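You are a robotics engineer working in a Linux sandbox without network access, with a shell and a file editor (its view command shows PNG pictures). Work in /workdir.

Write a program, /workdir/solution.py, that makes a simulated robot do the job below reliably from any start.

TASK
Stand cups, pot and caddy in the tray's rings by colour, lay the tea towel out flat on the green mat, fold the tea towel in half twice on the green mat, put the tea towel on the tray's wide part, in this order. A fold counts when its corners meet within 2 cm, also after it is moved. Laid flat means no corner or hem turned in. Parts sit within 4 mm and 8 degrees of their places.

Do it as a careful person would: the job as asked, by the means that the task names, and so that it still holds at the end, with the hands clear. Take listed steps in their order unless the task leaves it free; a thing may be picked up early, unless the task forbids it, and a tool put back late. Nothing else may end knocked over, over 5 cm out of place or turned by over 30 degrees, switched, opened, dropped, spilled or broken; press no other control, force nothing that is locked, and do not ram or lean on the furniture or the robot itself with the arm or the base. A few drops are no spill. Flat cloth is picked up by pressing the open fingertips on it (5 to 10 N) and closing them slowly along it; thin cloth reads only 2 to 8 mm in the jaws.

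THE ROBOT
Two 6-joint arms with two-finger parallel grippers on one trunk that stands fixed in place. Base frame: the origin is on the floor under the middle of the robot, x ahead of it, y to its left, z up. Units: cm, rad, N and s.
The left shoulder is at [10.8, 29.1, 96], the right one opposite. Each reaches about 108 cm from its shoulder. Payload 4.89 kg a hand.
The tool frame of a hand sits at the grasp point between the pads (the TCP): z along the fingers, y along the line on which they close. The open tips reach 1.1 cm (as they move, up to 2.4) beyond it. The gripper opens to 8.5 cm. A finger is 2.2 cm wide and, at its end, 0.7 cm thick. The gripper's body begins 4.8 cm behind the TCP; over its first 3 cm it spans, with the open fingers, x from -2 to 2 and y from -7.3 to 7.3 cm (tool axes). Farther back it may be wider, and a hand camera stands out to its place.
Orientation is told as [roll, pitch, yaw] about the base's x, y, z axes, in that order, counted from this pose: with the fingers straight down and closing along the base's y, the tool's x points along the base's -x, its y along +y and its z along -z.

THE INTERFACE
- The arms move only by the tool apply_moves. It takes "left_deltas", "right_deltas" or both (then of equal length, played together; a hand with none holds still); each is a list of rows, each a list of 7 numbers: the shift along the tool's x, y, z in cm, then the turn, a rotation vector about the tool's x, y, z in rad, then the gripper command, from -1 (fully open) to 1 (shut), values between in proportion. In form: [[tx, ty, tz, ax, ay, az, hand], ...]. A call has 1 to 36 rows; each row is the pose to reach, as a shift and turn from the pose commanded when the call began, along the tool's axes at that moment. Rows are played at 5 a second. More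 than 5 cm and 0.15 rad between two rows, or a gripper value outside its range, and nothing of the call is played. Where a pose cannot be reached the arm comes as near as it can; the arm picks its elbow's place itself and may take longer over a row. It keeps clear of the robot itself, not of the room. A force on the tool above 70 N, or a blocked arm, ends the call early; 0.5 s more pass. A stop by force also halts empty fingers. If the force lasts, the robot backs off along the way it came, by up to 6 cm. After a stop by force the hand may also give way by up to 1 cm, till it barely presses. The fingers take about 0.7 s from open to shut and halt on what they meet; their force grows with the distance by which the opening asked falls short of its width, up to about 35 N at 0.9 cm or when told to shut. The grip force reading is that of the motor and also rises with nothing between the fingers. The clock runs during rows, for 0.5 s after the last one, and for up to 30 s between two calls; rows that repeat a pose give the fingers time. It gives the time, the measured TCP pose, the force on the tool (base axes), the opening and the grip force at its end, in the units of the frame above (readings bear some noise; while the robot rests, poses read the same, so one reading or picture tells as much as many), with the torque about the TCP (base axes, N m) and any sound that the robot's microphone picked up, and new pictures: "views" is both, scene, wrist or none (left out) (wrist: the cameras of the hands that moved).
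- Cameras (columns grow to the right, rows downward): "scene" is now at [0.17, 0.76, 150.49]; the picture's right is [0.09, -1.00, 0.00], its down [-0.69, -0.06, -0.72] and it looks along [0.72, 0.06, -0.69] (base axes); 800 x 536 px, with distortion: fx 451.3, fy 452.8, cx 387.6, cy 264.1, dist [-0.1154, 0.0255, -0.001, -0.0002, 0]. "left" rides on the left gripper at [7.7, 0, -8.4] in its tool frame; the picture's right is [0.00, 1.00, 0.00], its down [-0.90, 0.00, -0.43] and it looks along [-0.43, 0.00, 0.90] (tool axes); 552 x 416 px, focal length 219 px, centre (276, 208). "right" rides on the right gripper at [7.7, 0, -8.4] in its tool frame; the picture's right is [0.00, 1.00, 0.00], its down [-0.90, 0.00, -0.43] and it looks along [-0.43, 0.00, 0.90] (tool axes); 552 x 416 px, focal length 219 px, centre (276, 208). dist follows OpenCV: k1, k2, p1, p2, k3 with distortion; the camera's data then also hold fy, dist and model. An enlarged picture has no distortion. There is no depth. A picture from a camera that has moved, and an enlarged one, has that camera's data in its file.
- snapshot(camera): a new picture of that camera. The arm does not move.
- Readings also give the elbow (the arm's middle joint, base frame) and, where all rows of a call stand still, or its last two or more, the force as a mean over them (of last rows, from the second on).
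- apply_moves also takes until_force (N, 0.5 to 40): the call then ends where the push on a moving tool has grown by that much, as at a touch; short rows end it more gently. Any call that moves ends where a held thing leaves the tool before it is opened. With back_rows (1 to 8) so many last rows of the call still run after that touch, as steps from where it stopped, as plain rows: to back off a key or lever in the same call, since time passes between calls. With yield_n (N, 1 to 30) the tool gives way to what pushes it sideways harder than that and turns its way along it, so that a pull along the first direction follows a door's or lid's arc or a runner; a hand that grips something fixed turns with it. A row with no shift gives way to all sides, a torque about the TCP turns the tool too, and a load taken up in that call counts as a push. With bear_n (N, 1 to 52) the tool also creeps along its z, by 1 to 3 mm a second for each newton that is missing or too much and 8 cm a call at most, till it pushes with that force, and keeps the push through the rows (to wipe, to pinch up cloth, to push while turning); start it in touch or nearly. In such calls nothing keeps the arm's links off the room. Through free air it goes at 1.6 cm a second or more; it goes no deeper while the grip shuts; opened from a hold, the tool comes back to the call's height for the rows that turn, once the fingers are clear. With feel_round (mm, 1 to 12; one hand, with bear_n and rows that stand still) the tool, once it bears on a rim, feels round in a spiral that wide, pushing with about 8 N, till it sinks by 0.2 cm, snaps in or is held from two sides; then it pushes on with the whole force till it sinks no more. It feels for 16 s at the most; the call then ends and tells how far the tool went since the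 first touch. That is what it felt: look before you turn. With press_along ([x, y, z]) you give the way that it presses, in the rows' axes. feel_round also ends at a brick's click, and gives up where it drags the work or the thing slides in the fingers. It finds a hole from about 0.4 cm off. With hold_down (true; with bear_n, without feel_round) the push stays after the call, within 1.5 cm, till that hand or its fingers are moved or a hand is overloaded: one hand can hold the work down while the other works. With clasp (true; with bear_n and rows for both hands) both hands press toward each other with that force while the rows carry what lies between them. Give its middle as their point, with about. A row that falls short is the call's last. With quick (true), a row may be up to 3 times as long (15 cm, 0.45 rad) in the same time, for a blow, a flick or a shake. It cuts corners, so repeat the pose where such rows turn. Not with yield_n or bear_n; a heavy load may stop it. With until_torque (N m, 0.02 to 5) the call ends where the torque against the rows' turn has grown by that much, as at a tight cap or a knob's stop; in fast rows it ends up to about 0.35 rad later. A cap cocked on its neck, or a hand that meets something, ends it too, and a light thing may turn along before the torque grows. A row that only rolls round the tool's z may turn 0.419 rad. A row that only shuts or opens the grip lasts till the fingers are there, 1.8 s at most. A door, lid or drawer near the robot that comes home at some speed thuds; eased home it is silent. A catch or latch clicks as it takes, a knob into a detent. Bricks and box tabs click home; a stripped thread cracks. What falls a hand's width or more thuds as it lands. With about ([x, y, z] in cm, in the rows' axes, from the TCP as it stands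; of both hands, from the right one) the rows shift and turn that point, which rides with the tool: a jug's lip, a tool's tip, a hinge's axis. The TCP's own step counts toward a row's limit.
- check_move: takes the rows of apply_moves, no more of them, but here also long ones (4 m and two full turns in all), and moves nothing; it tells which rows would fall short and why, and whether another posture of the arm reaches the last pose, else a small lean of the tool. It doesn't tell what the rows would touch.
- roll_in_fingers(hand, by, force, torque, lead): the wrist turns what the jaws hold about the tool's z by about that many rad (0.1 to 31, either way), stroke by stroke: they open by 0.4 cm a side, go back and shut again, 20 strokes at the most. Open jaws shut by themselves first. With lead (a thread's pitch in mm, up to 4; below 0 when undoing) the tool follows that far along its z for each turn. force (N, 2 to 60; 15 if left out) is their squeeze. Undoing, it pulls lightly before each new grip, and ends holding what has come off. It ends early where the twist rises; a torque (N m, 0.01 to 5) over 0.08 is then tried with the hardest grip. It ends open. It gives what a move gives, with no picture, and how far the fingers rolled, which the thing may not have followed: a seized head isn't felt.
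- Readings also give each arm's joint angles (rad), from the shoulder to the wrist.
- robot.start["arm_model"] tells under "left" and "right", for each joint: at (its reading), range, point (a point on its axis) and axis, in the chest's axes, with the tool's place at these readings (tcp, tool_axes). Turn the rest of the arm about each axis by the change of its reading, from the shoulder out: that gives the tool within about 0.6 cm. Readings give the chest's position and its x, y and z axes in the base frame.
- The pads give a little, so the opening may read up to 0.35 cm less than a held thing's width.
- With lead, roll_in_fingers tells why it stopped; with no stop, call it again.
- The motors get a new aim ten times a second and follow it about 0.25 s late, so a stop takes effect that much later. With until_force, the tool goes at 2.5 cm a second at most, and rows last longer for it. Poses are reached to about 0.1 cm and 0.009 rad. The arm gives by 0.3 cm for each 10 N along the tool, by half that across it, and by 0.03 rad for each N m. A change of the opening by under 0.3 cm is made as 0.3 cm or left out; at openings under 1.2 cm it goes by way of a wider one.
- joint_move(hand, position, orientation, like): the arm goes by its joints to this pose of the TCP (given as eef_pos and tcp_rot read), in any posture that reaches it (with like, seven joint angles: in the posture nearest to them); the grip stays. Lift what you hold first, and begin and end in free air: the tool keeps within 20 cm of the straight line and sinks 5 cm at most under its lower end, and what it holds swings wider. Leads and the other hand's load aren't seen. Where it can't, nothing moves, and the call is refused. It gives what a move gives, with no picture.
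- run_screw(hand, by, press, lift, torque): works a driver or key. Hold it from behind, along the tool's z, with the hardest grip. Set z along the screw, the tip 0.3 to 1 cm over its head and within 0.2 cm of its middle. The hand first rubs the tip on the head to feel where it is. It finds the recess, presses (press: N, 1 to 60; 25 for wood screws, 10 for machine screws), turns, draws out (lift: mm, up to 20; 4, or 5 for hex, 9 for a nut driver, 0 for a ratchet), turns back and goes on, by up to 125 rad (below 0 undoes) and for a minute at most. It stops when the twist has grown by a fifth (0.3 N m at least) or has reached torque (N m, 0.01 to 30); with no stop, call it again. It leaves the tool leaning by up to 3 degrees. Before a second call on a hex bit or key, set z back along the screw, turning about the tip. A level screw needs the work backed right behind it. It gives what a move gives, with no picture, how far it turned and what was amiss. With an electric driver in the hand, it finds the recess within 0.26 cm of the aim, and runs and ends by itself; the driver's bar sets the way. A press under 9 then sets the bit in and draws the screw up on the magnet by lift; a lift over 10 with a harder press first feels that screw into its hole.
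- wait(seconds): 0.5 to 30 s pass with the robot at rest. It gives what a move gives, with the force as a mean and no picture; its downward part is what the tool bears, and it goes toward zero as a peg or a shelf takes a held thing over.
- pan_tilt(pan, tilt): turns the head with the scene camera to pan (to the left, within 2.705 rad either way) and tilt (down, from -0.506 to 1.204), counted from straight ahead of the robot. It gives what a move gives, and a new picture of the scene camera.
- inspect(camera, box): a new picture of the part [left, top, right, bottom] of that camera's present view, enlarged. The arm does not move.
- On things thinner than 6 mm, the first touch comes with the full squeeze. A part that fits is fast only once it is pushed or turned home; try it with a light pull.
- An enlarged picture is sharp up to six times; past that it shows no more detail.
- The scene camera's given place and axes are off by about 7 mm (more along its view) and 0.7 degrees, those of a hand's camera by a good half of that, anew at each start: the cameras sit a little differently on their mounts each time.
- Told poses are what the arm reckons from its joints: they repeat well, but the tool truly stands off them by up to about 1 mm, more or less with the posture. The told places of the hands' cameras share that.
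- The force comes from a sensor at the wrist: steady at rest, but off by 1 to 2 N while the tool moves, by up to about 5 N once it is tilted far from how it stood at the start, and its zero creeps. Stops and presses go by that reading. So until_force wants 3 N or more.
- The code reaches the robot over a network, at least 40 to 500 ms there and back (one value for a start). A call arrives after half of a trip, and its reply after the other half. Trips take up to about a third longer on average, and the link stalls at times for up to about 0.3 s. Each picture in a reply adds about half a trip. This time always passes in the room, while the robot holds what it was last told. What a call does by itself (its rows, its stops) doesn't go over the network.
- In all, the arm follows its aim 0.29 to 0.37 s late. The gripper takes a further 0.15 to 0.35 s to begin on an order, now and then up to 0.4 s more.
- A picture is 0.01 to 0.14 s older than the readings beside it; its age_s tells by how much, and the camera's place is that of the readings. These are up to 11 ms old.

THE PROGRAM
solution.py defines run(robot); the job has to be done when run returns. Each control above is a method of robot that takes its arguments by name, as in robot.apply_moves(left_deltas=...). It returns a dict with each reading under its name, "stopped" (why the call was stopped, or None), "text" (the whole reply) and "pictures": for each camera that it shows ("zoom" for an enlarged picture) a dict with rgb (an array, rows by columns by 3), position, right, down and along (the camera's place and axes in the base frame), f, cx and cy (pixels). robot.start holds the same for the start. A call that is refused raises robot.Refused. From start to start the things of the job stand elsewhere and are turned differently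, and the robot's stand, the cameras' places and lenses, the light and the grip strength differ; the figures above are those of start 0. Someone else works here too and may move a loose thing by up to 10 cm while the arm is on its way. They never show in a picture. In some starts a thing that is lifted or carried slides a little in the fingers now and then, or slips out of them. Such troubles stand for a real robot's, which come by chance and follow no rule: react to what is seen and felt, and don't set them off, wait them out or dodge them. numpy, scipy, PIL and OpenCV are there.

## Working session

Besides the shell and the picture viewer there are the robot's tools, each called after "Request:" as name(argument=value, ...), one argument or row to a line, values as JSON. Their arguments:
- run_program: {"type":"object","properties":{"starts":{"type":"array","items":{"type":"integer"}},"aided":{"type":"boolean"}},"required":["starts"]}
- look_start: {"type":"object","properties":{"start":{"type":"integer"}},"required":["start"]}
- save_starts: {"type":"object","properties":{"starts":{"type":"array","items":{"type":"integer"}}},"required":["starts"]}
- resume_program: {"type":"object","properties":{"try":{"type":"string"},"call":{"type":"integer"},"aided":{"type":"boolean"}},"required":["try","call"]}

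Start 0 reads:
time: 0.0
left_eef_pos: [62.81, 48.76, 103.69]
left_tcp_rot: [-0.002, 0.002, 0.0]
left_ft_force: [0.0, 0.0, 0.0]
left_ft_torque: [0.0, 0.0, 0.0]
left_width: 8.52
left_gripper_force: 0.1
left_joint angles: [-0.356, 0.182, 0.0, 1.644, 1.824, 1.571, -0.354]
left_elbow: [13.51, 44.0, 137.8]
right_eef_pos: [54.8, -11.82, 103.89]
right_tcp_rot: [0.0, 0.0, -0.002]
right_ft_force: [0.0, 0.0, 0.0]
right_ft_torque: [0.0, 0.0, 0.0]
right_width: 8.52
right_gripper_force: 0.0
right_joint angles: [0.318, 0.185, 0.0, 1.637, 1.822, 1.571, 0.319]
right_elbow: [13.2, -38.9, 137.8]
chest position: [0.01, 0.0, 96.0]
chest axes: [[1.0, -0.0002, 0.0], [0.0002, 1.0, 0.0], [0.0, 0.0, 1.0]]
head pan, tilt: [0.087, 0.766]
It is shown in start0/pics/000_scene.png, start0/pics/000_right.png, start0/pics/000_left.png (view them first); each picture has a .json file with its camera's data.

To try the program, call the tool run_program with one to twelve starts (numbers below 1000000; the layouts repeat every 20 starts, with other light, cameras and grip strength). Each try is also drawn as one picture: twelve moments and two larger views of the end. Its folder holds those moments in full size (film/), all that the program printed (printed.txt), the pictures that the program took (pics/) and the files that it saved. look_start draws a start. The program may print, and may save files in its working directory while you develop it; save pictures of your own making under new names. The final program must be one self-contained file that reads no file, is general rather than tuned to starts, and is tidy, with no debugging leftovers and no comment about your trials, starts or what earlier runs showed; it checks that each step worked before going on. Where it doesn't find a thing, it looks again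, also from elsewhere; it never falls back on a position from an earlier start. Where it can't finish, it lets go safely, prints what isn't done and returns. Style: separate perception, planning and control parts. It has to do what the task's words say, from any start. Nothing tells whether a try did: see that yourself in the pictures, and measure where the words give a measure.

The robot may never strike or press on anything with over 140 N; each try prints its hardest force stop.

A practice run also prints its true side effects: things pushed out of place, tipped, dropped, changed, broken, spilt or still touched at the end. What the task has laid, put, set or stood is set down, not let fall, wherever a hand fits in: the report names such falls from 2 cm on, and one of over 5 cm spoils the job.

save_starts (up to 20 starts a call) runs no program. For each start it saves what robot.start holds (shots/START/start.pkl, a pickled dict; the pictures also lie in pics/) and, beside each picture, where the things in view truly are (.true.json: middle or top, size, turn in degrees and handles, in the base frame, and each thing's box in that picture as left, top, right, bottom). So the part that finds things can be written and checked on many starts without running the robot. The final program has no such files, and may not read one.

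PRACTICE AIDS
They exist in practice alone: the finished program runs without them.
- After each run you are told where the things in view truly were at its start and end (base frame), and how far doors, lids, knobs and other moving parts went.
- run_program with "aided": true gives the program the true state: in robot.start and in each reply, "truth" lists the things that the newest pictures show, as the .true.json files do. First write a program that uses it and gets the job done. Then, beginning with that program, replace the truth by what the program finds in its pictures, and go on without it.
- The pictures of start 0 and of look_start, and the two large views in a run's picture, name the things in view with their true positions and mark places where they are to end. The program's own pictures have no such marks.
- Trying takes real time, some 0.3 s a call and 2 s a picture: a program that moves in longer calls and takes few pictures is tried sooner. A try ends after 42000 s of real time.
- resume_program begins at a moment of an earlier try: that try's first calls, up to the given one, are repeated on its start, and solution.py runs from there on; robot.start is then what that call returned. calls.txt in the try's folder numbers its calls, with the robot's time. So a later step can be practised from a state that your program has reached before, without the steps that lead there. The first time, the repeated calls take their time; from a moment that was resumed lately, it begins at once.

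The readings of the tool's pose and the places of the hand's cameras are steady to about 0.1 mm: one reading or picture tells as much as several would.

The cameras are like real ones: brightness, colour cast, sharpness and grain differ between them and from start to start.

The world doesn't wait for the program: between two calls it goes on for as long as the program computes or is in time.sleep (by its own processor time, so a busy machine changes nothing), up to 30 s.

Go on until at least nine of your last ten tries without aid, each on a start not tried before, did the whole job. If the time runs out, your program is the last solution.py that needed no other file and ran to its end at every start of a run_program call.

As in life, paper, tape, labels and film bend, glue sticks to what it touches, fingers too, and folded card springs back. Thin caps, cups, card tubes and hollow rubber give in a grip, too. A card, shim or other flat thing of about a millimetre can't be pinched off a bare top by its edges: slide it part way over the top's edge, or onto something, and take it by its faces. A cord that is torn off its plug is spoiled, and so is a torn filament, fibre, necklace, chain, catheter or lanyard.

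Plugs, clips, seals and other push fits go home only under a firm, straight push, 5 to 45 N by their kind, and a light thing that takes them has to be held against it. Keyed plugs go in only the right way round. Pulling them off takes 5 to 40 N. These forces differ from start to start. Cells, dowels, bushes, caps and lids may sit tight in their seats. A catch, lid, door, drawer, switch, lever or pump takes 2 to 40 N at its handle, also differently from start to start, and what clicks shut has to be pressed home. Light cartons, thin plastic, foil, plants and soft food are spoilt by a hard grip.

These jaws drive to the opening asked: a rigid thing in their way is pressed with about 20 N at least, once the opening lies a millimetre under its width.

```bash
cd /workdir; ls -laR . | head -50; nproc; free -g; python3 -V; cat start0/pics/*.json
```

```text
.:
total 16
drwxr-xr-x  4 agent agent 4096 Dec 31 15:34 .
drwxr-xr-x 22 root  root  4096 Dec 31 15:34 ..
drwxr-xr-x  2 agent agent 4096 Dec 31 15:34 pics
drwxr-xr-x  3 agent agent 4096 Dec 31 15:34 start0

./pics:
total 8
drwxr-xr-x 2 agent agent 4096 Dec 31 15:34 .
drwxr-xr-x 4 agent agent 4096 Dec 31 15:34 ..

./start0:
total 12
drwxr-xr-x 3 agent agent 4096 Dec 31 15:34 .
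drwxr-xr-x 4 agent agent 4096 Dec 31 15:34 ..
drwxr-xr-x 2 agent agent 4096 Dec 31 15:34 pics

./start0/pics:
total 1112
drwxr-xr-x 2 agent agent   4096 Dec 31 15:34 .
drwxr-xr-x 3 agent agent   4096 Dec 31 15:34 ..
-rw-r--r-- 1 agent agent    195 Jan  1  1970 000_left.json
-rw-r--r-- 1 agent agent 254496 Jan  1  1970 000_left.png
-rw-r--r-- 1 agent agent    195 Jan  1  1970 000_right.json
-rw-r--r-- 1 agent agent 318403 Jan  1  1970 000_right.png
-rw-r--r-- 1 agent agent    273 Jan  1  1970 000_scene.json
-rw-r--r-- 1 agent agent 538265 Jan  1  1970 000_scene.png
2
               total        used        free      shared  buff/cache   available
Mem:               3           0           3           0           0           3
Swap:              0           0           0
Python 3.13.15
{"position": [55.02, 48.77, 112.17], "right": [-0.0006, 1.0, -0.0018], "down": [0.9029, 0.0014, 0.4299], "along": [0.4299, -0.0013, -0.9029], "f": 218.7, "cx": 276.0, "cy": 208.0, "age_s": 0.121}{"position": [47.12, -11.81, 112.41], "right": [0.0011, 1.0, 0.0003], "down": [0.9025, -0.0012, 0.4309], "along": [0.4309, -0.0001, -0.9025], "f": 218.7, "cx": 276.0, "cy": 208.0, "age_s": 0.127}{"position": [0.17, 0.76, 150.49], "right": [0.0869, -0.9962, 0.0], "down": [-0.6913, -0.0603, -0.7201], "along": [0.7173, 0.0626, -0.6939], "f": 451.3, "cx": 387.6, "cy": 264.1, "fy": 452.8, "dist": [-0.1154, 0.0255, -0.001, -0.0002, 0], "model": "radial", "age_s": 0.108}
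```

View /workdir/start0/pics/000_scene.png

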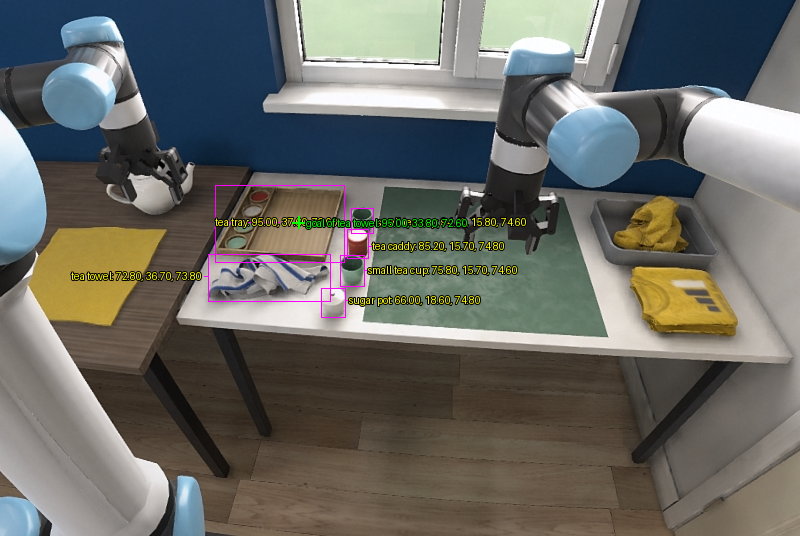

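View /workdir/start0/pics/000_right.png

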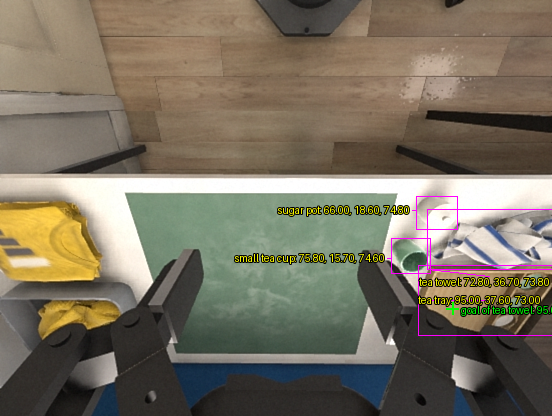

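View /workdir/start0/pics/000_left.png

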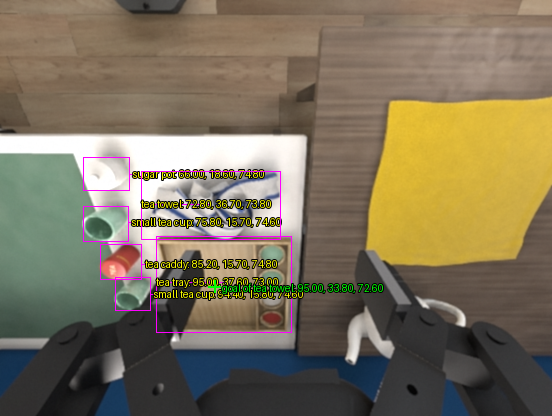

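Request:
save_starts(
  starts=[0,1,2,3,4,5,6,7,8,9,10,11,12,13,14,15,16,17,18,19],
)

```text
shots/0: start.pkl, pics/000_scene.true.json, pics/000_right.true.json, pics/000_left.true.json
shots/1: start.pkl, pics/000_scene.true.json, pics/000_right.true.json, pics/000_left.true.json
shots/2: start.pkl, pics/000_scene.true.json, pics/000_right.true.json, pics/000_left.true.json
shots/3: start.pkl, pics/000_scene.true.json, pics/000_right.true.json, pics/000_left.true.json
shots/4: start.pkl, pics/000_scene.true.json, pics/000_right.true.json, pics/000_left.true.json
shots/5: start.pkl, pics/000_scene.true.json, pics/000_right.true.json, pics/000_left.true.json
shots/6: start.pkl, pics/000_scene.true.json, pics/000_right.true.json, pics/000_left.true.json
shots/7: start.pkl, pics/000_scene.true.json, pics/000_right.true.json, pics/000_left.true.json
shots/8: start.pkl, pics/000_scene.true.json, pics/000_right.true.json, pics/000_left.true.json
shots/9: start.pkl, pics/000_scene.true.json, pics/000_right.true.json, pics/000_left.true.json
shots/10: start.pkl, pics/000_scene.true.json, pics/000_right.true.json, pics/000_left.true.json
shots/11: start.pkl, pics/000_scene.true.json, pics/000_right.true.json, pics/000_left.true.json
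shots/12: start.pkl, pics/000_scene.true.json, pics/000_right.true.json, pics/000_left.true.json
shots/13: start.pkl, pics/000_scene.true.json, pics/000_right.true.json, pics/000_left.true.json
shots/14: start.pkl, pics/000_scene.true.json, pics/000_right.true.json, pics/000_left.true.json
shots/15: start.pkl, pics/000_scene.true.json, pics/000_right.true.json, pics/000_left.true.json
shots/16: start.pkl, pics/000_scene.true.json, pics/000_right.true.json, pics/000_left.true.json
shots/17: start.pkl, pics/000_scene.true.json, pics/000_right.true.json, pics/000_left.true.json
shots/18: start.pkl, pics/000_scene.true.json, pics/000_right.true.json, pics/000_left.true.json
shots/19: start.pkl, pics/000_scene.true.json, pics/000_right.true.json, pics/000_left.true.json
```

```bash
cd /workdir; ls shots/0 shots/0/pics; cat shots/0/pics/000_scene.true.json; python3 -c "
import pickle
d=pickle.load(open('shots/0/start.pkl','rb'))
for k,v in d.items():
    if k=='pictures':
        for c,p in v.items(): print(c,{a:(b.shape if a=='rgb' else b) for a,b in p.items()})
    else: print(k,':',v)
"; pip list 2>/dev/null; which gcc g++ cc
```

```text
shots/0:
pics
start.pkl

shots/0/pics:
000_left.json
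000_left.png
000_left.true.json
000_right.json
000_right.png
000_right.true.json
000_scene.json
000_scene.png
000_scene.true.json
{"time_s": 0.0, "things": [{"name": "tea tray", "centre": [95.0, 37.6, 73.0], "size": [28.4, 28.4, 2.0], "yaw": -90.0, "tilt": 0, "foot_top_z": [72.0, 74.0], "box": [215, 185, 344, 262]}, {"name": "small tea cup", "centre": [75.8, 15.7, 74.6], "size": [5.6, 5.5, 5.2], "yaw": 102.0, "tilt": 0, "foot_top_z": [72.0, 77.2], "box": [340, 255, 364, 286]}, {"name": "small tea cup", "centre": [94.4, 15.8, 74.6], "size": [5.6, 5.5, 5.2], "yaw": -115.0, "tilt": 0, "foot_top_z": [72.0, 77.2], "box": [351, 208, 373, 233]}, {"name": "sugar pot", "centre": [66.0, 18.6, 74.8], "size": [5.4, 5.4, 5.7], "yaw": -113.0, "tilt": 0, "foot_top_z": [72.0, 77.7], "box": [321, 288, 345, 317]}, {"name": "tea caddy", "centre": [85.2, 15.7, 74.8], "size": [5.0, 5.0, 5.7], "yaw": 167.0, "tilt": 0, "foot_top_z": [72.0, 77.7], "box": [347, 229, 368, 258]}, {"name": "tea towel", "centre": [72.8, 36.7, 73.8], "corners": [[78.2, 22.4, 72.1], [71.5, 49.4, 72.2], [66.4, 48.2, 72.4], [69.4, 26.0, 72.1]], "top_z": 78.1, "own_corners": [[71.5, 49.4, 72.2], [67.0, 41.7, 72.1], [78.2, 22.4, 72.1], [68.9, 30.4, 74.0]], "lies_open": 0.19, "box": [208, 254, 330, 301]}, {"name": "green mat", "top": [89.0, -15.2, 72.0], "size": [54.0, 52.0], "yaw": -90.0}, {"name": "tray's wide part", "top": [95.0, 33.8, 72.6], "size": [19.4, 27.0], "yaw": -90.0}]}stopped : None
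text : time: 0.0
left_eef_pos: [62.81, 48.76, 103.69]
left_tcp_rot: [-0.002, 0.002, 0.0]
left_ft_force: [0.0, 0.0, 0.0]
left_ft_torque: [0.0, 0.0, 0.0]
left_width: 8.52
left_gripper_force: 0.1
left_joint angles: [-0.356, 0.182, 0.0, 1.644, 1.824, 1.571, -0.354]
left_elbow: [13.51, 44.0, 137.8]
right_eef_pos: [54.8, -11.82, 103.89]
right_tcp_rot: [0.0, 0.0, -0.002]
right_ft_force: [0.0, 0.0, 0.0]
right_ft_torque: [0.0, 0.0, 0.0]
right_width: 8.52
right_gripper_force: 0.0
right_joint angles: [0.318, 0.185, 0.0, 1.637, 1.822, 1.571, 0.319]
right_elbow: [13.2, -38.9, 137.8]
chest position: [0.01, 0.0, 96.0]
chest axes: [[1.0, -0.0002, 0.0], [0.0002, 1.0, 0.0], [0.0, 0.0, 1.0]]
head pan, tilt: [0.087, 0.766]
time : 0.0
left_eef_pos : [62.81, 48.76, 103.69]
left_tcp_rot : [-0.002, 0.002, 0.0]
left_ft_force : [0.0, 0.0, 0.0]
left_ft_torque : [0.0, 0.0, 0.0]
left_width : 8.52
left_gripper_force : 0.1
left_joint angles : [-0.356, 0.182, 0.0, 1.644, 1.824, 1.571, -0.354]
left_elbow : [13.51, 44.0, 137.8]
right_eef_pos : [54.8, -11.82, 103.89]
right_tcp_rot : [0.0, 0.0, -0.002]
right_ft_force : [0.0, 0.0, 0.0]
right_ft_torque : [0.0, 0.0, 0.0]
right_width : 8.52
right_gripper_force : 0.0
right_joint angles : [0.318, 0.185, 0.0, 1.637, 1.822, 1.571, 0.319]
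right_elbow : [13.2, -38.9, 137.8]
chest position : [0.01, 0.0, 96.0]
chest axes : [[1.0, -0.0002, 0.0], [0.0002, 1.0, 0.0], [0.0, 0.0, 1.0]]
head pan, tilt : [0.087, 0.766]
scene {'position': array([  0.17,   0.76, 150.49]), 'right': array([ 0.0869, -0.9962,  0.    ]), 'down': array([-0.6913, -0.0603, -0.7201]), 'along': array([ 0.7173,  0.0626, -0.6939]), 'f': 451.3, 'cx': 387.6, 'cy': 264.1, 'fy': 452.8, 'dist': array([-0.1154,  0.0255, -0.001 , -0.0002,  0.    ]), 'model': 'radial', 'age_s': 0.108, 'rgb': (536, 800, 3)}
right {'position': array([ 47.12, -11.81, 112.41]), 'right': array([1.1e-03, 1.0e+00, 3.0e-04]), 'down': array([ 0.9025, -0.0012,  0.4309]), 'along': array([ 4.309e-01, -1.000e-04, -9.025e-01]), 'f': 218.7, 'cx': 276.0, 'cy': 208.0, 'age_s': 0.127, 'rgb': (416, 552, 3)}
left {'position': array([ 55.02,  48.77, 112.17]), 'right': array([-6.0e-04,  1.0e+00, -1.8e-03]), 'down': array([0.9029, 0.0014, 0.4299]), 'along': array([ 0.4299, -0.0013, -0.9029]), 'f': 218.7, 'cx': 276.0, 'cy': 208.0, 'age_s': 0.121, 'rgb': (416, 552, 3)}
arm_model : {'left': {'at': [-0.3557, 0.18186, 0.0, 1.6441, 1.82457, 1.56992, -0.35465], 'range': [[-2.96706, 2.96706], [-1.65806, 1.95477], [0.0, 0.0], [0.03491, 2.86234], [-1.15192, 4.76475], [-2.96706, 2.96706], [-3.05433, 3.05433]], 'point': [[6.0, 42.0, 0.0], [10.81, 29.06, 0.0], [10.81, 29.06, 0.0], [13.45, 44.02, 41.8], [49.0, 57.23, 31.9], [53.43, 45.32, 31.9], [62.79, 48.79, 21.89]], 'axis': [[0.0, 0.0, -1.0], [-0.3482, 0.9374, 0.0], [0.0, 0.0, 0.0], [-0.3482, 0.9374, 0.0], [0.3482, -0.9374, 0.0], [0.9374, 0.3482, -0.0014], [0.001, 0.0013, 1.0]], 'slides': [False, False, False, False, False, False, False], 'tcp': [62.78, 48.77, 7.69], 'tool_axes': [[-1.0, -0.001, 0.001], [-0.001, 1.0, -0.0013], [-0.001, -0.0013, -1.0]]},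 'right': {'at': [0.318, 0.18448, 0.0, 1.6366, 1.8216, 1.57045, 0.31887], 'range': [[-2.96706, 2.96706], [-1.65806, 1.95477], [0.0, 0.0], [0.03491, 2.86234], [-1.15192, 4.76475], [-2.96706, 2.96706], [-3.05433, 3.05433]], 'point': [[6.0, -42.0, 0.0], [1.69, -28.89, 0.0], [1.69, -28.89, 0.0], [13.19, -38.9, 41.78], [49.26, -27.03, 32.07], [45.29, -14.96, 32.07], [54.79, -11.83, 22.07]], 'axis': [[0.0, 0.0, 1.0], [-0.3126, 0.9499, 0.0], [0.0, 0.0, 0.0], [-0.3126, 0.9499, 0.0], [0.3126, -0.9499, 0.0], [-0.9499, -0.3126, -0.0004], [0.0003, 0.0005, -1.0]], 'slides': [False, False, False, False, False, False, False], 'tcp': [54.8, -11.82, 7.87], 'tool_axes': [[-1.0, 0.001, -0.0003], [0.001, 1.0, 0.0005], [0.0003, 0.0005, -1.0]]}}which: no gcc in (/usr/local/sbin:/usr/local/bin:/usr/sbin:/usr/bin:/sbin:/bin)
which: no g++ in (/usr/local/sbin:/usr/local/bin:/usr/sbin:/usr/bin:/sbin:/bin)
which: no cc in (/usr/local/sbin:/usr/local/bin:/usr/sbin:/usr/bin:/sbin:/bin)
```

```bash
cd /workdir; mkdir -p tmp; python3 -c "
from PIL import Image
import pickle, numpy as np
for part in range(4):
    W=Image.new('RGB',(1600,1608))
    for i in range(5):
        s=part*5+i
        d=pickle.load(open(f'shots/{s}/start.pkl','rb'))
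        W.paste(Image.fromarray(d['pictures']['scene']['rgb']),((i%2)*800,(i//2)*536))
    W.save(f'tmp/m{part}.png')
"
```

```text
(no output)
```

View /workdir/tmp/m0.png

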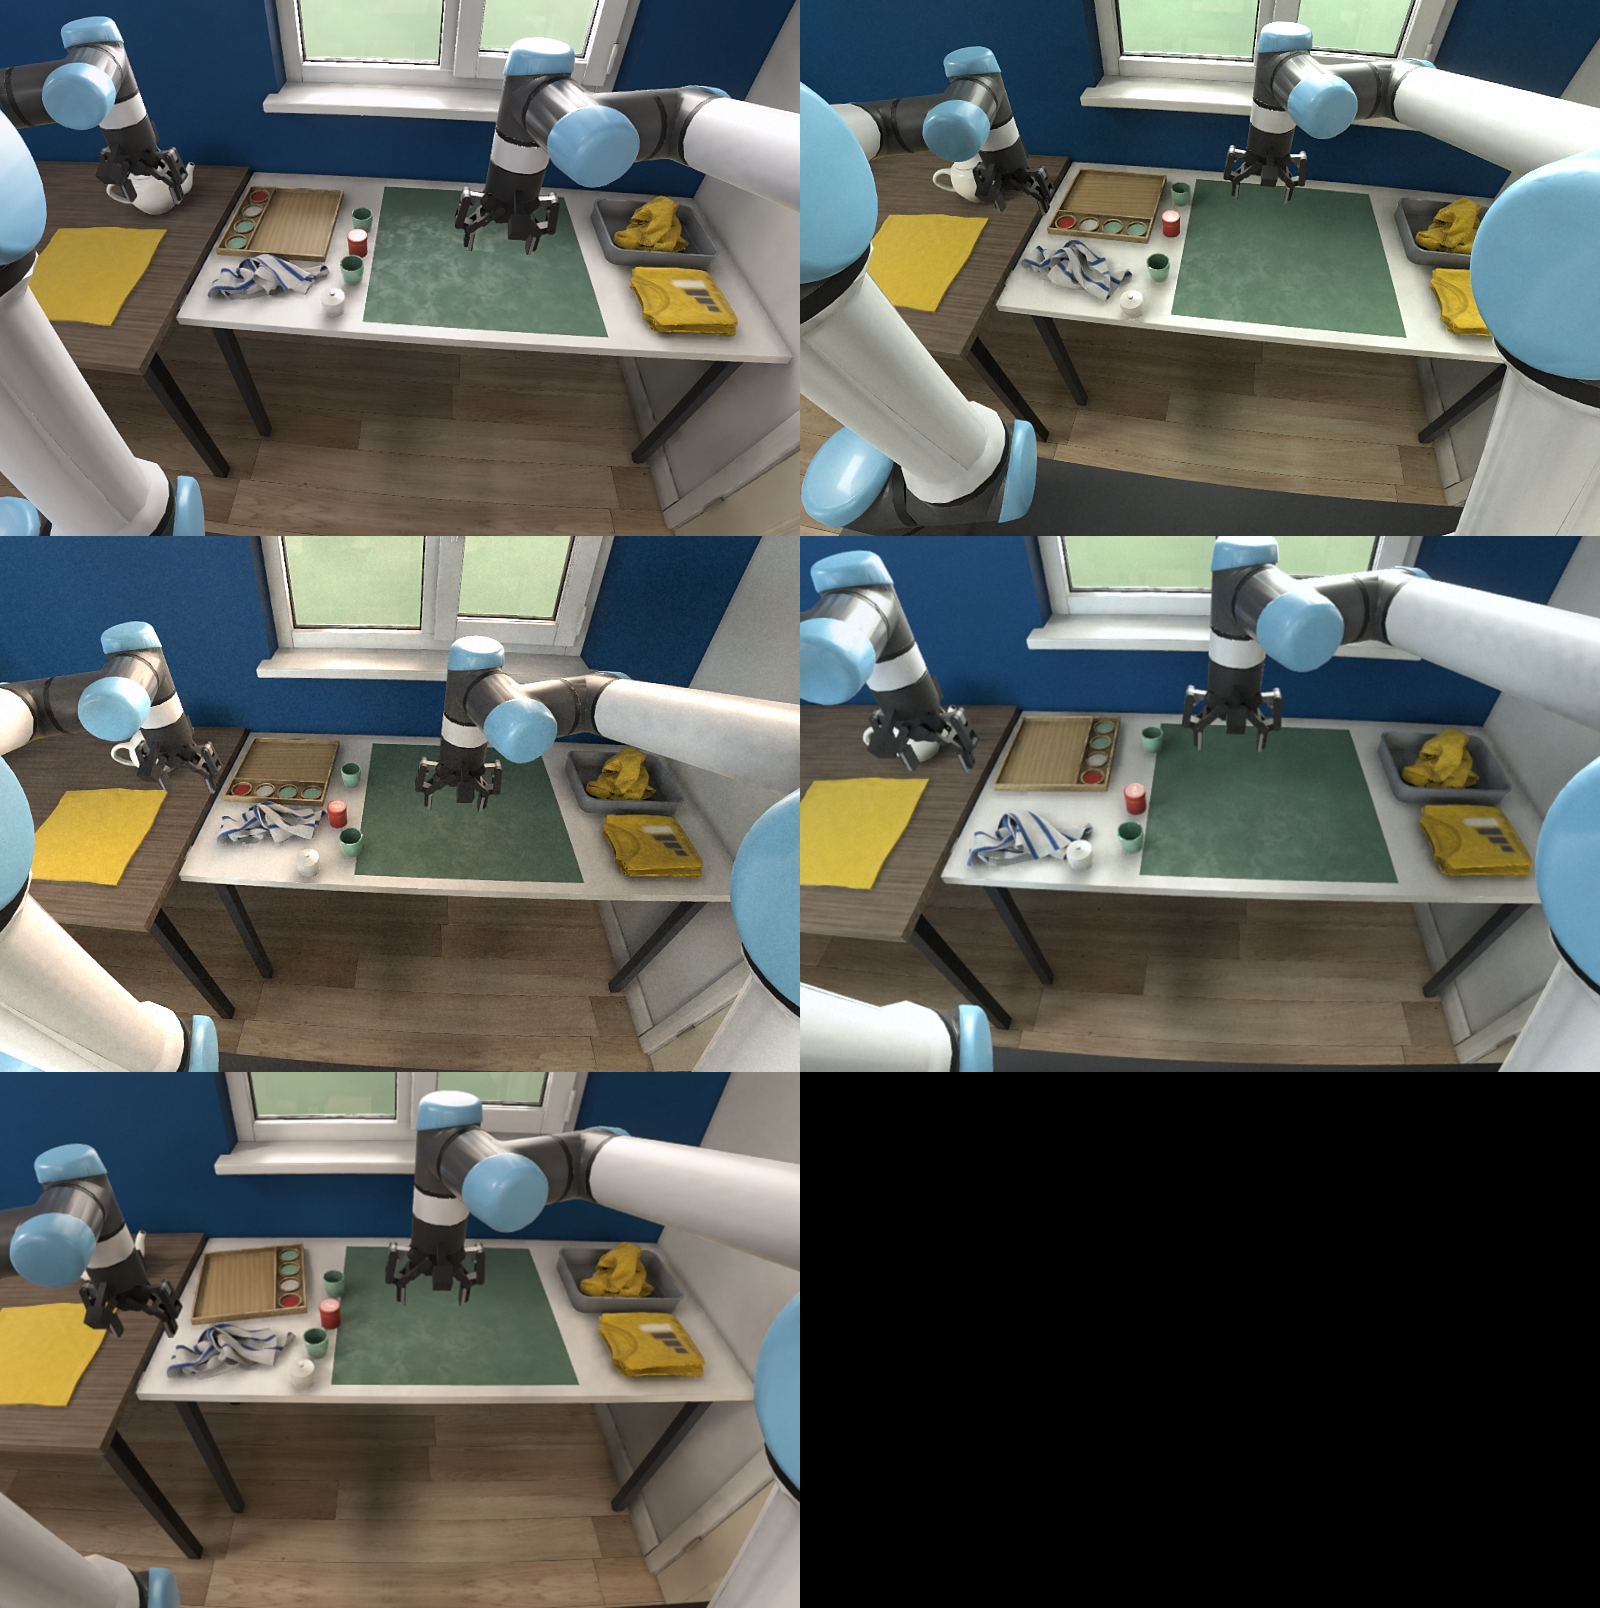

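```bash
cd /workdir; python3 -c "
import json,pickle,numpy as np
for s in range(20):
    d=pickle.load(open(f'shots/{s}/start.pkl','rb'))
    T={}
    th=json.load(open(f'shots/{s}/pics/000_scene.true.json'))['things']
    print('---',s,'chest',d['chest position'],d['chest axes'][0],'L',d['left_eef_pos'],'R',d['right_eef_pos'],d['head pan, tilt'], d['pictures']['scene']['position'])
    for t in th:
        if t['name']=='tea towel': print('   towel',t['centre'],t['top_z'],t['lies_open'])
        elif 'centre' in t: print('  ',t['name'][-5:],t['centre'],t['size'],t['yaw'] if 'tray' in t['name'] else '',end=';')
        else: print('  ',t['name'],t['top'],t['size'],t['yaw'],end=';')
    print()
"; python3 -c "
import numpy,scipy,cv2,PIL;print(numpy.__version__,scipy.__version__,cv2.__version__,PIL.__version__)
import pkgutil;print([m.name for m in pkgutil.iter_modules() if 'site-packages' in str(m.module_finder)])"
```

```text
--- 0 chest [0.01, 0.0, 96.0] [1.0, -0.0002, 0.0] L [62.81, 48.76, 103.69] R [54.8, -11.82, 103.89] [0.087, 0.766] [  0.17   0.76 150.49]
    tray [95.0, 37.6, 73.0] [28.4, 28.4, 2.0] -90.0;   a cup [75.8, 15.7, 74.6] [5.6, 5.5, 5.2] ;   a cup [94.4, 15.8, 74.6] [5.6, 5.5, 5.2] ;   r pot [66.0, 18.6, 74.8] [5.4, 5.4, 5.7] ;   caddy [85.2, 15.7, 74.8] [5.0, 5.0, 5.7] ;   towel [72.8, 36.7, 73.8] 78.1 0.19
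   green mat [89.0, -15.2, 72.0] [54.0, 52.0] -90.0;   tray's wide part [95.0, 33.8, 72.6] [19.4, 27.0] -90.0;
--- 1 chest [0.01, -0.0, 95.99] [1.0, -0.0002, 0.0] L [56.51, 41.31, 98.15] R [62.7, -5.0, 100.91] [0.133, 0.84] [ -0.26   1.11 149.86]
    tray [89.1, 35.4, 73.0] [28.4, 28.4, 2.0] -1.0;   a cup [64.2, 16.4, 74.6] [5.6, 5.5, 5.2] ;   a cup [93.2, 15.1, 74.6] [5.6, 5.5, 5.2] ;   r pot [53.0, 20.7, 74.8] [5.4, 5.4, 5.7] ;   caddy [80.2, 15.9, 74.8] [5.0, 5.0, 5.7] ;   towel [62.6, 38.7, 73.8] 78.9 0.22
   green mat [79.0, -15.2, 72.0] [54.0, 52.0] -90.0;   tray's wide part [92.9, 35.3, 72.6] [19.4, 27.0] -1.0;
--- 2 chest [0.0, -0.0, 96.0] [1.0, -0.0002, 0.0] L [55.32, 41.11, 100.9] R [55.42, -8.54, 98.75] [0.042, 0.754] [  0.26   0.37 150.6 ]
    tray [94.6, 36.7, 73.0] [28.4, 28.4, 2.0] -1.0;   a cup [65.4, 13.2, 74.6] [5.6, 5.5, 5.2] ;   a cup [90.3, 16.1, 74.6] [5.6, 5.5, 5.2] ;   r pot [59.0, 22.5, 74.8] [5.4, 5.4, 5.7] ;   caddy [74.7, 17.9, 74.8] [5.0, 5.0, 5.7] ;   towel [71.5, 35.4, 74.0] 79.0 0.21
   green mat [84.0, -15.2, 72.0] [54.0, 52.0] -90.0;   tray's wide part [98.3, 36.6, 72.6] [19.4, 27.0] -1.0;
--- 3 chest [-0.01, 0.0, 96.0] [1.0, -0.0002, 0.0] L [48.58, 39.49, 105.71] R [55.86, -4.61, 105.1] [0.049, 0.799] [3.0000e-02 4.3000e-01 1.5021e+02]
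    tray [90.5, 37.1, 73.0] [28.4, 28.4, 2.0] 92.0;   a cup [60.5, 14.2, 74.6] [5.6, 5.5, 5.2] ;   a cup [93.8, 12.9, 74.6] [5.6, 5.5, 5.2] ;   r pot [55.6, 24.3, 74.8] [5.4, 5.4, 5.7] ;   caddy [71.9, 14.7, 74.8] [5.0, 5.0, 5.7] ;   towel [59.7, 38.3, 74.0] 78.1 0.19
   green mat [79.0, -15.2, 72.0] [54.0, 52.0] -90.0;   tray's wide part [90.3, 40.8, 72.6] [19.4, 27.0] 92.0;
--- 4 chest [-0.01, -0.02, 96.0] [1.0, -0.0002, 0.0] L [52.91, 39.69, 98.06] R [55.62, -7.05, 102.69] [-0.007, 0.78] [ 1.3000e-01 -7.0000e-02  1.5037e+02]
    tray [97.4, 35.9, 73.0] [28.4, 28.4, 2.0] 99.0;   a cup [72.5, 15.6, 74.6] [5.6, 5.5, 5.2] ;   a cup [93.8, 13.4, 74.6] [5.6, 5.5, 5.2] ;   r pot [64.0, 17.7, 74.8] [5.4, 5.4, 5.7] ;   caddy [82.2, 13.4, 74.8] [5.0, 5.0, 5.7] ;   towel [71.1, 36.2, 73.9] 78.3 0.22
   green mat [89.0, -15.2, 72.0] [54.0, 52.0] -90.0;   tray's wide part [96.8, 39.6, 72.6] [19.4, 27.0] 99.0;
--- 5 chest [-0.03, 0.01, 96.01] [1.0, -0.0002, 0.0] L [64.55, 41.09, 97.67] R [55.51, -7.8, 105.23] [-0.038, 0.791] [ 7.0000e-02 -3.3000e-01  1.5027e+02]
    tray [93.1, 31.4, 73.0] [28.4, 28.4, 2.0] 7.0;   a cup [68.8, 10.7, 74.6] [5.6, 5.5, 5.2] ;   a cup [93.3, 9.1, 74.6] [5.6, 5.5, 5.2] ;   r pot [60.5, 11.1, 74.8] [5.4, 5.4, 5.7] ;   caddy [81.0, 10.6, 74.8] [5.0, 5.0, 5.7] ;   towel [65.9, 31.1, 74.0] 78.0 0.2
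   green mat [84.0, -20.2, 72.0] [54.0, 52.0] -90.0;   tray's wide part [96.8, 31.8, 72.6] [19.4, 27.0] 7.0;   t lid [92.9, 70.3, 86.9] [8.6, 8.6, 4.0] ;2.3.5 1.16.1 4.12.0 12.3.0
['OpenGL', 'PIL', 'absl', 'etils', 'fsspec', 'glfw', 'importlib_resources', 'mujoco', 'numpy', 'scipy', 'typing_extensions', 'zipp']Traceback (most recent call last):
  File "<string>", line 10, in <module>
    elif 'centre' in t: print('  ',t['name'][-5:],t['centre'],t['size'],t['yaw'] if 'tray' in t['name'] else '',end=';')
                                                              ~^^^^^^^^
KeyError: 'size'
```

```bash
cd /workdir; python3 -c "
import json,pickle,numpy as np
for s in range(5,20):
    d=pickle.load(open(f'shots/{s}/start.pkl','rb'))
    th=json.load(open(f'shots/{s}/pics/000_scene.true.json'))['things']
    print('---',s,'L',d['left_eef_pos'],'R',d['right_eef_pos'])
    for t in th:
        if t['name']=='tea towel': print(' towel',t['centre'],t['top_z'],t['lies_open'],end=';')
        elif 'centre' in t: print(' ',t['name'][-5:],t['centre'][:2],t['yaw'] if 'tray' in t['name'] else '',end=';')
        elif 'mat' in t['name']: print(' mat',t['top'],t['size'],t['yaw'],end=';')
    print()
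"
python3 -c "
from PIL import Image
import pickle, numpy as np
W=Image.new('RGB',(1600,1500))
for s in range(5,20):
    i=s-5
    d=pickle.load(open(f'shots/{s}/start.pkl','rb'))
    im=Image.fromarray(d['pictures']['scene']['rgb']).crop((100,110,633,410))
    W.paste(im,((i%3)*533,(i//3)*300))
W.save(f'tmp/m.png')
"
```

```text
--- 5 L [64.55, 41.09, 97.67] R [55.51, -7.8, 105.23]
   tray [93.1, 31.4] 7.0;  a cup [68.8, 10.7] ;  a cup [93.3, 9.1] ;  r pot [60.5, 11.1] ;  caddy [81.0, 10.6] ; towel [65.9, 31.1, 74.0] 78.0 0.2; mat [84.0, -20.2, 72.0] [54.0, 52.0] -90.0;  t lid [92.9, 70.3] ;  cloth [65.1, 77.9] ;  eapot [93.0, 70.0] ;
--- 6 L [65.06, 46.71, 103.64] R [54.73, -12.22, 99.77]
   tray [92.4, 31.1] 1.0;  a cup [70.0, 8.7] ;  a cup [93.9, 9.4] ;  r pot [60.5, 14.8] ;  caddy [82.8, 8.3] ; towel [63.6, 31.8, 74.1] 78.5 0.2; mat [84.0, -20.2, 72.0] [54.0, 52.0] -90.0;  t lid [92.9, 70.3] ;  cloth [65.1, 77.9] ;  eapot [93.0, 70.0] ;
--- 7 L [69.28, 41.23, 96.33] R [53.52, -16.72, 104.15]
   tray [95.1, 30.9] 3.0;  a cup [71.5, 10.8] ;  a cup [87.7, 10.7] ;  r pot [62.3, 9.0] ;  caddy [80.0, 8.0] ; towel [69.0, 34.4, 74.1] 78.2 0.21; mat [84.0, -20.2, 72.0] [54.0, 52.0] -90.0;  t lid [92.9, 70.3] ;  eapot [93.0, 70.0] ;  cloth [65.1, 77.9] ;
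--- 8 L [64.43, 44.47, 96.89] R [58.98, -14.98, 104.25]
   tray [95.0, 36.5] -2.0;  a cup [70.3, 14.6] ;  a cup [91.6, 15.4] ;  r pot [62.1, 15.7] ;  caddy [78.6, 16.0] ; towel [66.1, 34.8, 73.9] 78.2 0.21; mat [84.0, -15.2, 72.0] [54.0, 52.0] -90.0;  t lid [92.9, 75.3] ;  cloth [65.1, 82.9] ;
--- 9 L [44.97, 42.18, 104.84] R [55.22, -9.65, 106.29]
   tray [94.0, 41.1] 3.0;  a cup [68.6, 22.0] ;  a cup [93.5, 18.1] ;  r pot [60.3, 10.0] ;  caddy [83.6, 20.4] ; towel [69.6, 41.0, 73.9] 78.1 0.18; mat [84.0, -10.2, 72.0] [54.0, 52.0] -90.0;
--- 10 L [59.25, 44.98, 105.12] R [56.05, -2.03, 99.01]
   tray [90.9, 41.1] -1.0;  a cup [68.2, 19.9] ;  a cup [91.5, 19.6] ;  r pot [58.5, 18.9] ;  caddy [81.9, 18.2] ; towel [63.6, 41.1, 74.0] 77.4 0.22; mat [84.0, -10.2, 72.0] [54.0, 52.0] -90.0;
--- 11 L [60.28, 43.85, 102.55] R [55.99, -3.0, 106.6]
   tray [92.0, 37.3] 4.0;  a cup [66.8, 13.4] ;  a cup [84.0, 16.7] ;  r pot [54.8, 21.5] ;  caddy [74.4, 13.0] ; towel [62.6, 38.7, 74.2] 78.6 0.19; mat [79.0, -15.2, 72.0] [54.0, 52.0] -90.0;
--- 12 L [63.72, 46.01, 97.11] R [54.98, -10.69, 98.23]
   tray [92.1, 35.1] -174.0;  a cup [71.8, 16.8] ;  a cup [93.1, 14.6] ;  r pot [61.6, 15.9] ;  caddy [79.7, 14.8] ; towel [64.2, 35.3, 74.0] 78.4 0.19; mat [84.0, -15.2, 72.0] [54.0, 52.0] -90.0;  t lid [92.9, 75.3] ;  cloth [65.1, 82.9] ;  eapot [93.0, 75.0] ;
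--- 13 L [51.72, 47.59, 101.39] R [62.29, -9.07, 100.88]
   tray [92.2, 35.3] -3.0;  a cup [68.4, 17.4] ;  a cup [87.7, 14.7] ;  r pot [58.3, 22.1] ;  caddy [77.4, 15.3] ; towel [67.8, 36.7, 73.8] 78.1 0.19; mat [84.0, -15.2, 72.0] [54.0, 52.0] -90.0;
--- 14 L [55.31, 39.8, 97.34] R [54.6, -12.73, 97.12]
   tray [97.4, 33.9] -172.0;  a cup [70.0, 8.6] ;  a cup [100.8, 8.0] ;  r pot [60.7, 8.7] ;  caddy [83.4, 12.1] ; towel [64.4, 33.1, 74.2] 79.2 0.2; mat [84.0, -20.2, 72.0] [54.0, 52.0] -90.0;
--- 15 L [67.62, 41.98, 99.47] R [52.72, -18.98, 104.9]
   tray [91.6, 26.4] 3.0;  a cup [70.6, 5.5] ;  a cup [89.1, 4.9] ;  r pot [60.0, 4.1] ;  caddy [81.2, 6.3] ; towel [66.7, 28.5, 74.0] 78.3 0.2; mat [84.0, -25.2, 72.0] [54.0, 52.0] -90.0;  t lid [92.9, 65.3] ;  eapot [93.0, 65.0] ;  cloth [65.1, 72.9] ;
--- 16 L [47.84, 39.69, 97.22] R [64.17, -7.76, 97.87]
   tray [92.2, 36.1] 80.0;  a cup [66.0, 15.0] ;  a cup [85.1, 14.3] ;  r pot [55.5, 21.1] ;  caddy [73.2, 14.1] ; towel [59.2, 38.7, 73.8] 78.8 0.25; mat [79.0, -15.2, 72.0] [54.0, 52.0] -90.0;
--- 17 L [67.91, 39.29, 103.25] R [54.75, -12.22, 103.01]
   tray [95.8, 24.4] -92.0;  a cup [70.5, 5.3] ;  a cup [90.5, 3.4] ;  r pot [62.7, 5.6] ;  caddy [81.2, 3.5] ; towel [63.9, 26.6, 74.1] 79.2 0.24; mat [84.0, -25.2, 72.0] [54.0, 52.0] -90.0;  t lid [92.9, 65.3] ;  eapot [93.0, 65.0] ;  cloth [65.1, 72.9] ;
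--- 18 L [52.45, 42.23, 100.46] R [64.03, -8.85, 98.35]
   tray [95.4, 30.6] 1.0;  a cup [72.0, 12.6] ;  a cup [87.4, 10.6] ;  r pot [61.2, 9.8] ;  caddy [79.2, 11.2] ; towel [65.8, 32.4, 74.0] 77.8 0.19; mat [84.0, -20.2, 72.0] [54.0, 52.0] -90.0;
--- 19 L [58.62, 50.59, 96.31] R [55.5, -7.52, 104.08]
   tray [87.9, 36.3] 4.0;  a cup [64.8, 13.1] ;  a cup [86.3, 15.5] ;  r pot [58.2, 20.8] ;  caddy [78.4, 15.7] ; towel [62.6, 39.0, 74.1] 79.8 0.22; mat [79.0, -15.2, 72.0] [54.0, 52.0] -90.0;  cloth [60.1, 82.9] ;  t lid [87.9, 75.3] ;  eapot [88.0, 75.0] ;
```

View /workdir/tmp/m.png

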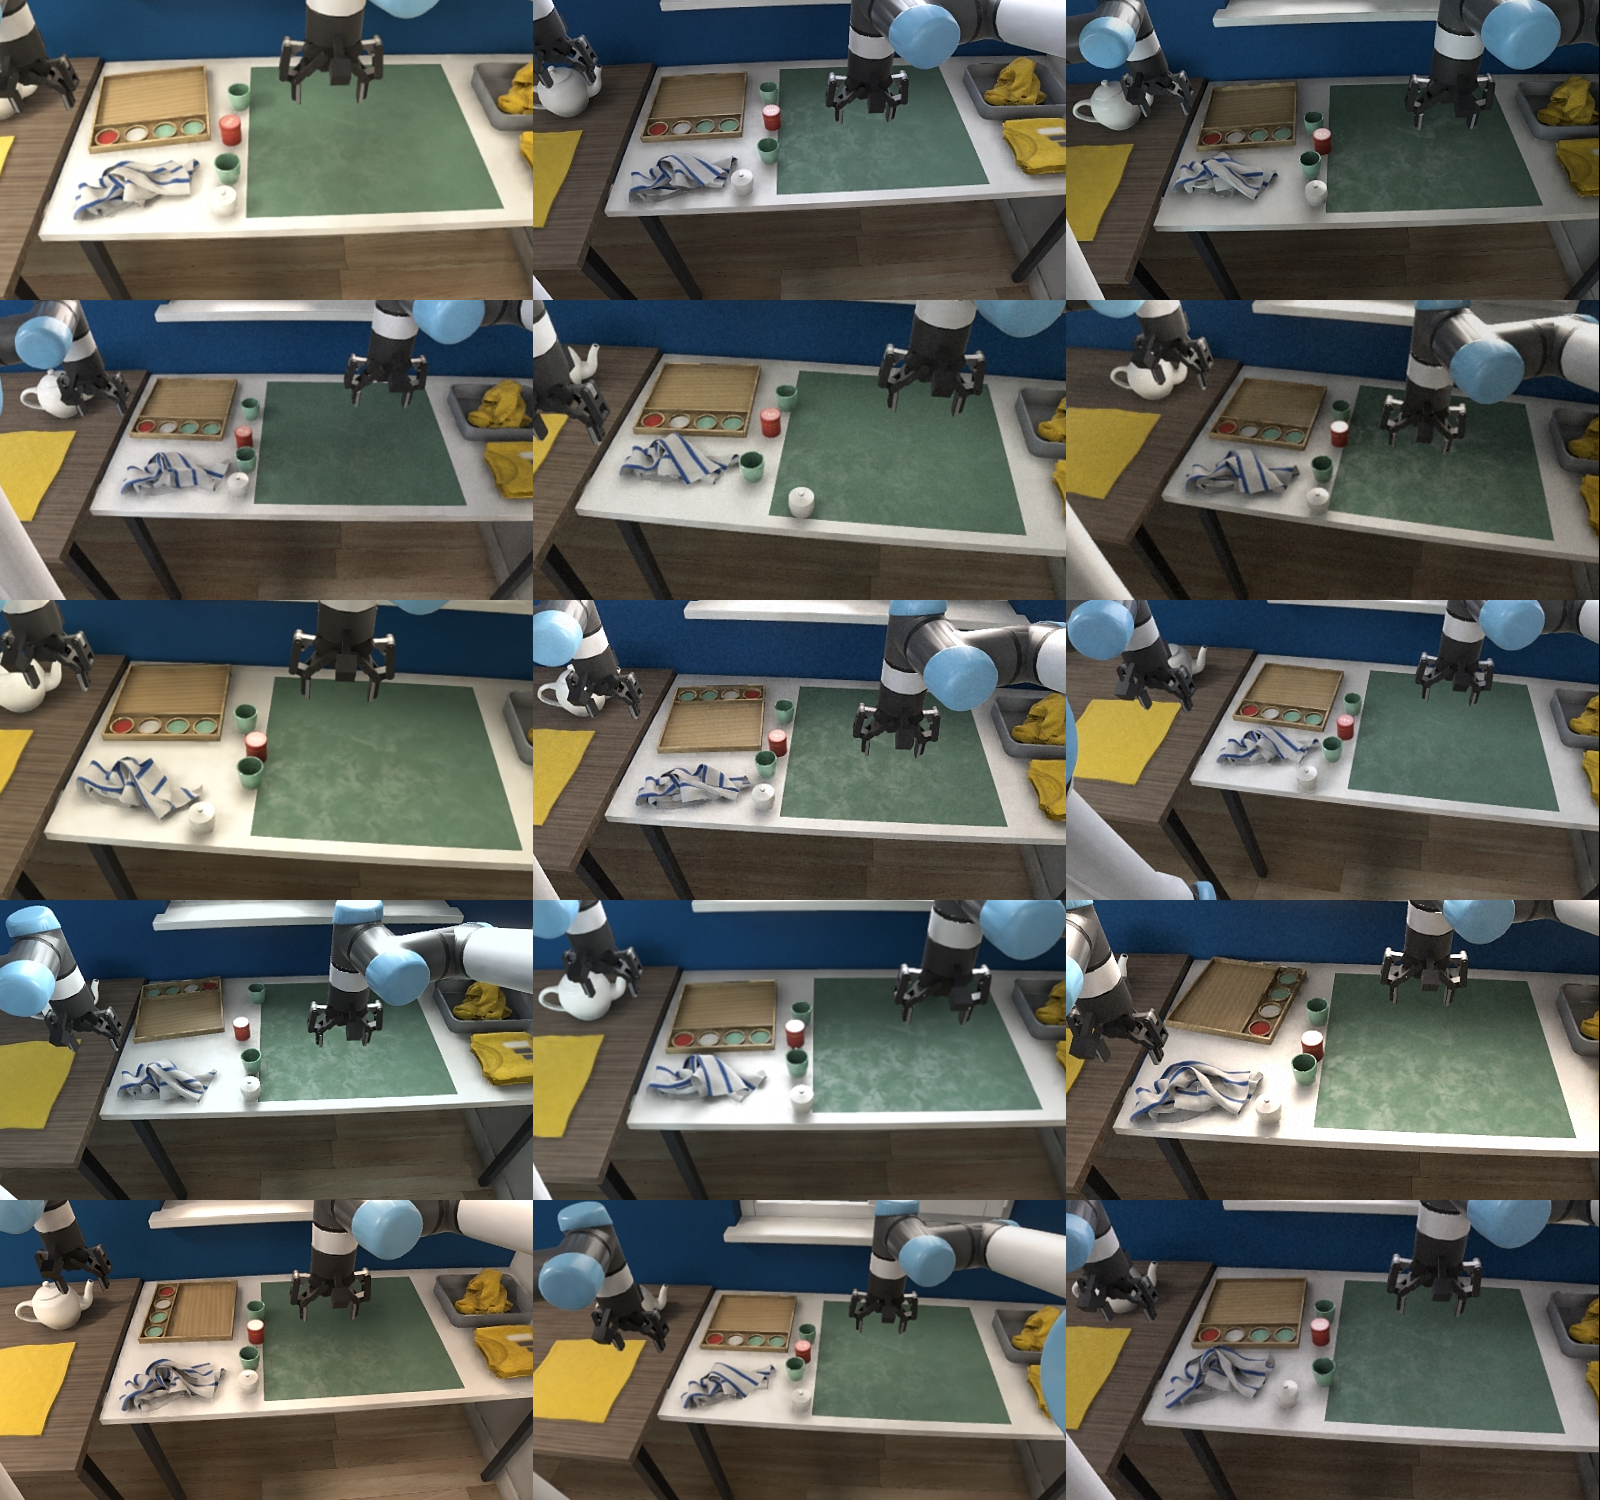

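```bash
mkdir -p /workdir/src /workdir/exp; cd /workdir
cat > exp/base.py <<'EOF'
import math, time, pickle
import numpy as np, cv2
from scipy.spatial.transform import Rotation as Rot

R0 = np.diag([-1.0, 1.0, -1.0])
def rpy(r=0., p=0., y=0.):
    return Rot.from_euler('xyz', [r, p, y]).as_matrix() @ R0
def grip_cmd(w):
    return float(np.clip(1 - 2 * w / 8.5, -1, 1))

class Bot:
    def __init__(s, robot):
        s.r = robot; s.last = robot.start; s.n = 0
        s.g = {h: (-1.0 if robot.start[h + '_width'] > 7 else 1.0) for h in ('left', 'right')}
    def pose(s, h):
        return np.array(s.last[h + '_eef_pos'], float), rpy(*s.last[h + '_tcp_rot'])
    def show(s, tag=''):
        l = s.last
        print(tag, 't', l['time'], 'stop', l['stopped'], *[f"{h[0]} {l[h+'_eef_pos']} {l[h+'_tcp_rot']} F{l[h+'_ft_force']} w{l[h+'_width']} g{l[h+'_gripper_force']}" for h in ('left','right')])
    def path(s, paths, step=4.0, astep=0.13, hold=0, **kw):
        """paths: hand -> list of (p, R, g) waypoints; played together"""
        cur = {h: (*s.pose(h), s.g[h]) for h in paths}
        dense = {h: [] for h in paths}
        for k in range(len(next(iter(paths.values())))):
            n = 1; tg = {}
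            for h in paths:
                p, R, g = paths[h][k]
                p = cur[h][0] if p is None else np.array(p, float); R = cur[h][1] if R is None else R; g = cur[h][2] if g is None else g
                tg[h] = (p, R, g)
                n = max(n, math.ceil(np.linalg.norm(p - cur[h][0]) / step), math.ceil(Rot.from_matrix(cur[h][1].T @ R).magnitude() / astep))
            for h in paths:
                rv = Rot.from_matrix(cur[h][1].T @ tg[h][1]).as_rotvec()
                for i in range(1, n + 1):
                    a = i / n
                    dense[h].append((cur[h][0] + a * (tg[h][0] - cur[h][0]), cur[h][1] @ Rot.from_rotvec(a * rv).as_matrix(), cur[h][2] + a * (tg[h][2] - cur[h][2])))
                cur[h] = tg[h]
        for h in paths: dense[h] += [dense[h][-1]] * hold
        return s.play(dense, **kw)
    def play(s, dense, **kw):
        N = len(next(iter(dense.values())))
        for i in range(0, N, 36):
            a = {}
            for h in dense:
                p0, Q = s.pose(h)
                a[h + '_deltas'] = [[*map(float, Q.T @ (p - p0)), *map(float, Rot.from_matrix(Q.T @ R).as_rotvec()), float(g)] for p, R, g in dense[h][i:i + 36]]
                s.g[h] = a[h + '_deltas'][-1][6]
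            s.last = s.r.apply_moves(**a, **kw)
            if s.last['stopped']: break
        return s.last
    def go(s, h, p=None, R=None, g=None, **kw):
        return s.path({h: [(p, R, g)]}, **kw)
    def grip(s, h, g, n=1, **kw):
        s.g[h] = g
        s.last = s.r.apply_moves(**{h + '_deltas': [[0, 0, 0, 0, 0, 0, g]] * n}, **kw)
        return s.last
    def snap(s, c):
        r = s.r.snapshot(camera=c); s.truth = r.get('truth'); return r['pictures'][c]
    def zoom(s, c, box):
        r = s.r.inspect(camera=c, box=[int(b) for b in box]); s.truth = r.get('truth'); return r['pictures']['zoom']
def thing(truth, name):
    if isinstance(truth, dict): truth = truth.get('things', truth)
    return [t for t in truth if t['name'] == name]
EOF
cat > exp/e1.py <<'EOF'
def run(robot):
    import os
    print(os.getcwd(), os.listdir('.'), robot.start.get('truth'))
    b = Bot(robot); t0 = time.time()
    b.path({'left': [([92, 37.6, 100], rpy(0, 0.43, 0), None)], 'right': [([60, -45, 104], rpy(), None)]}); b.show(); print(time.time() - t0)
    print(b.last['text'])
    p = b.snap('left'); print(time.time() - t0, {k: v for k, v in p.items() if k != 'rgb'})
    p = b.zoom('left', [280, 100, 480, 300]); print(time.time() - t0, p['rgb'].shape, {k: v for k, v in p.items() if k != 'rgb'})
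    b.go('left', [70, 37, 92], rpy(0, 0.43, 0)); b.show()
    b.snap('left')
    p = b.zoom('scene', [200, 170, 400, 320]); print(time.time() - t0, p['rgb'].shape, {k: v for k, v in p.items() if k != 'rgb'})
    b.go('left', [70, 37, 90], rpy(0, 0, 0)); b.show()
    b.go('left', [72, 36, 74.5], rpy(0, 0, 0), until_force=6); b.show(); print(b.last['text'])
    b.grip('left', 1); b.show()
    b.go('left', [72, 36, 120]); b.show(); print(time.time() - t0)
    b.snap('scene')
    b.go('left', [80, -10, 120]); b.show(); print(time.time() - t0)
    b.snap('scene'); print(b.truth)
    b.snap('left'); b.snap('right')
EOF
cat exp/base.py exp/e1.py > solution.py
```

```text
(no output)
```

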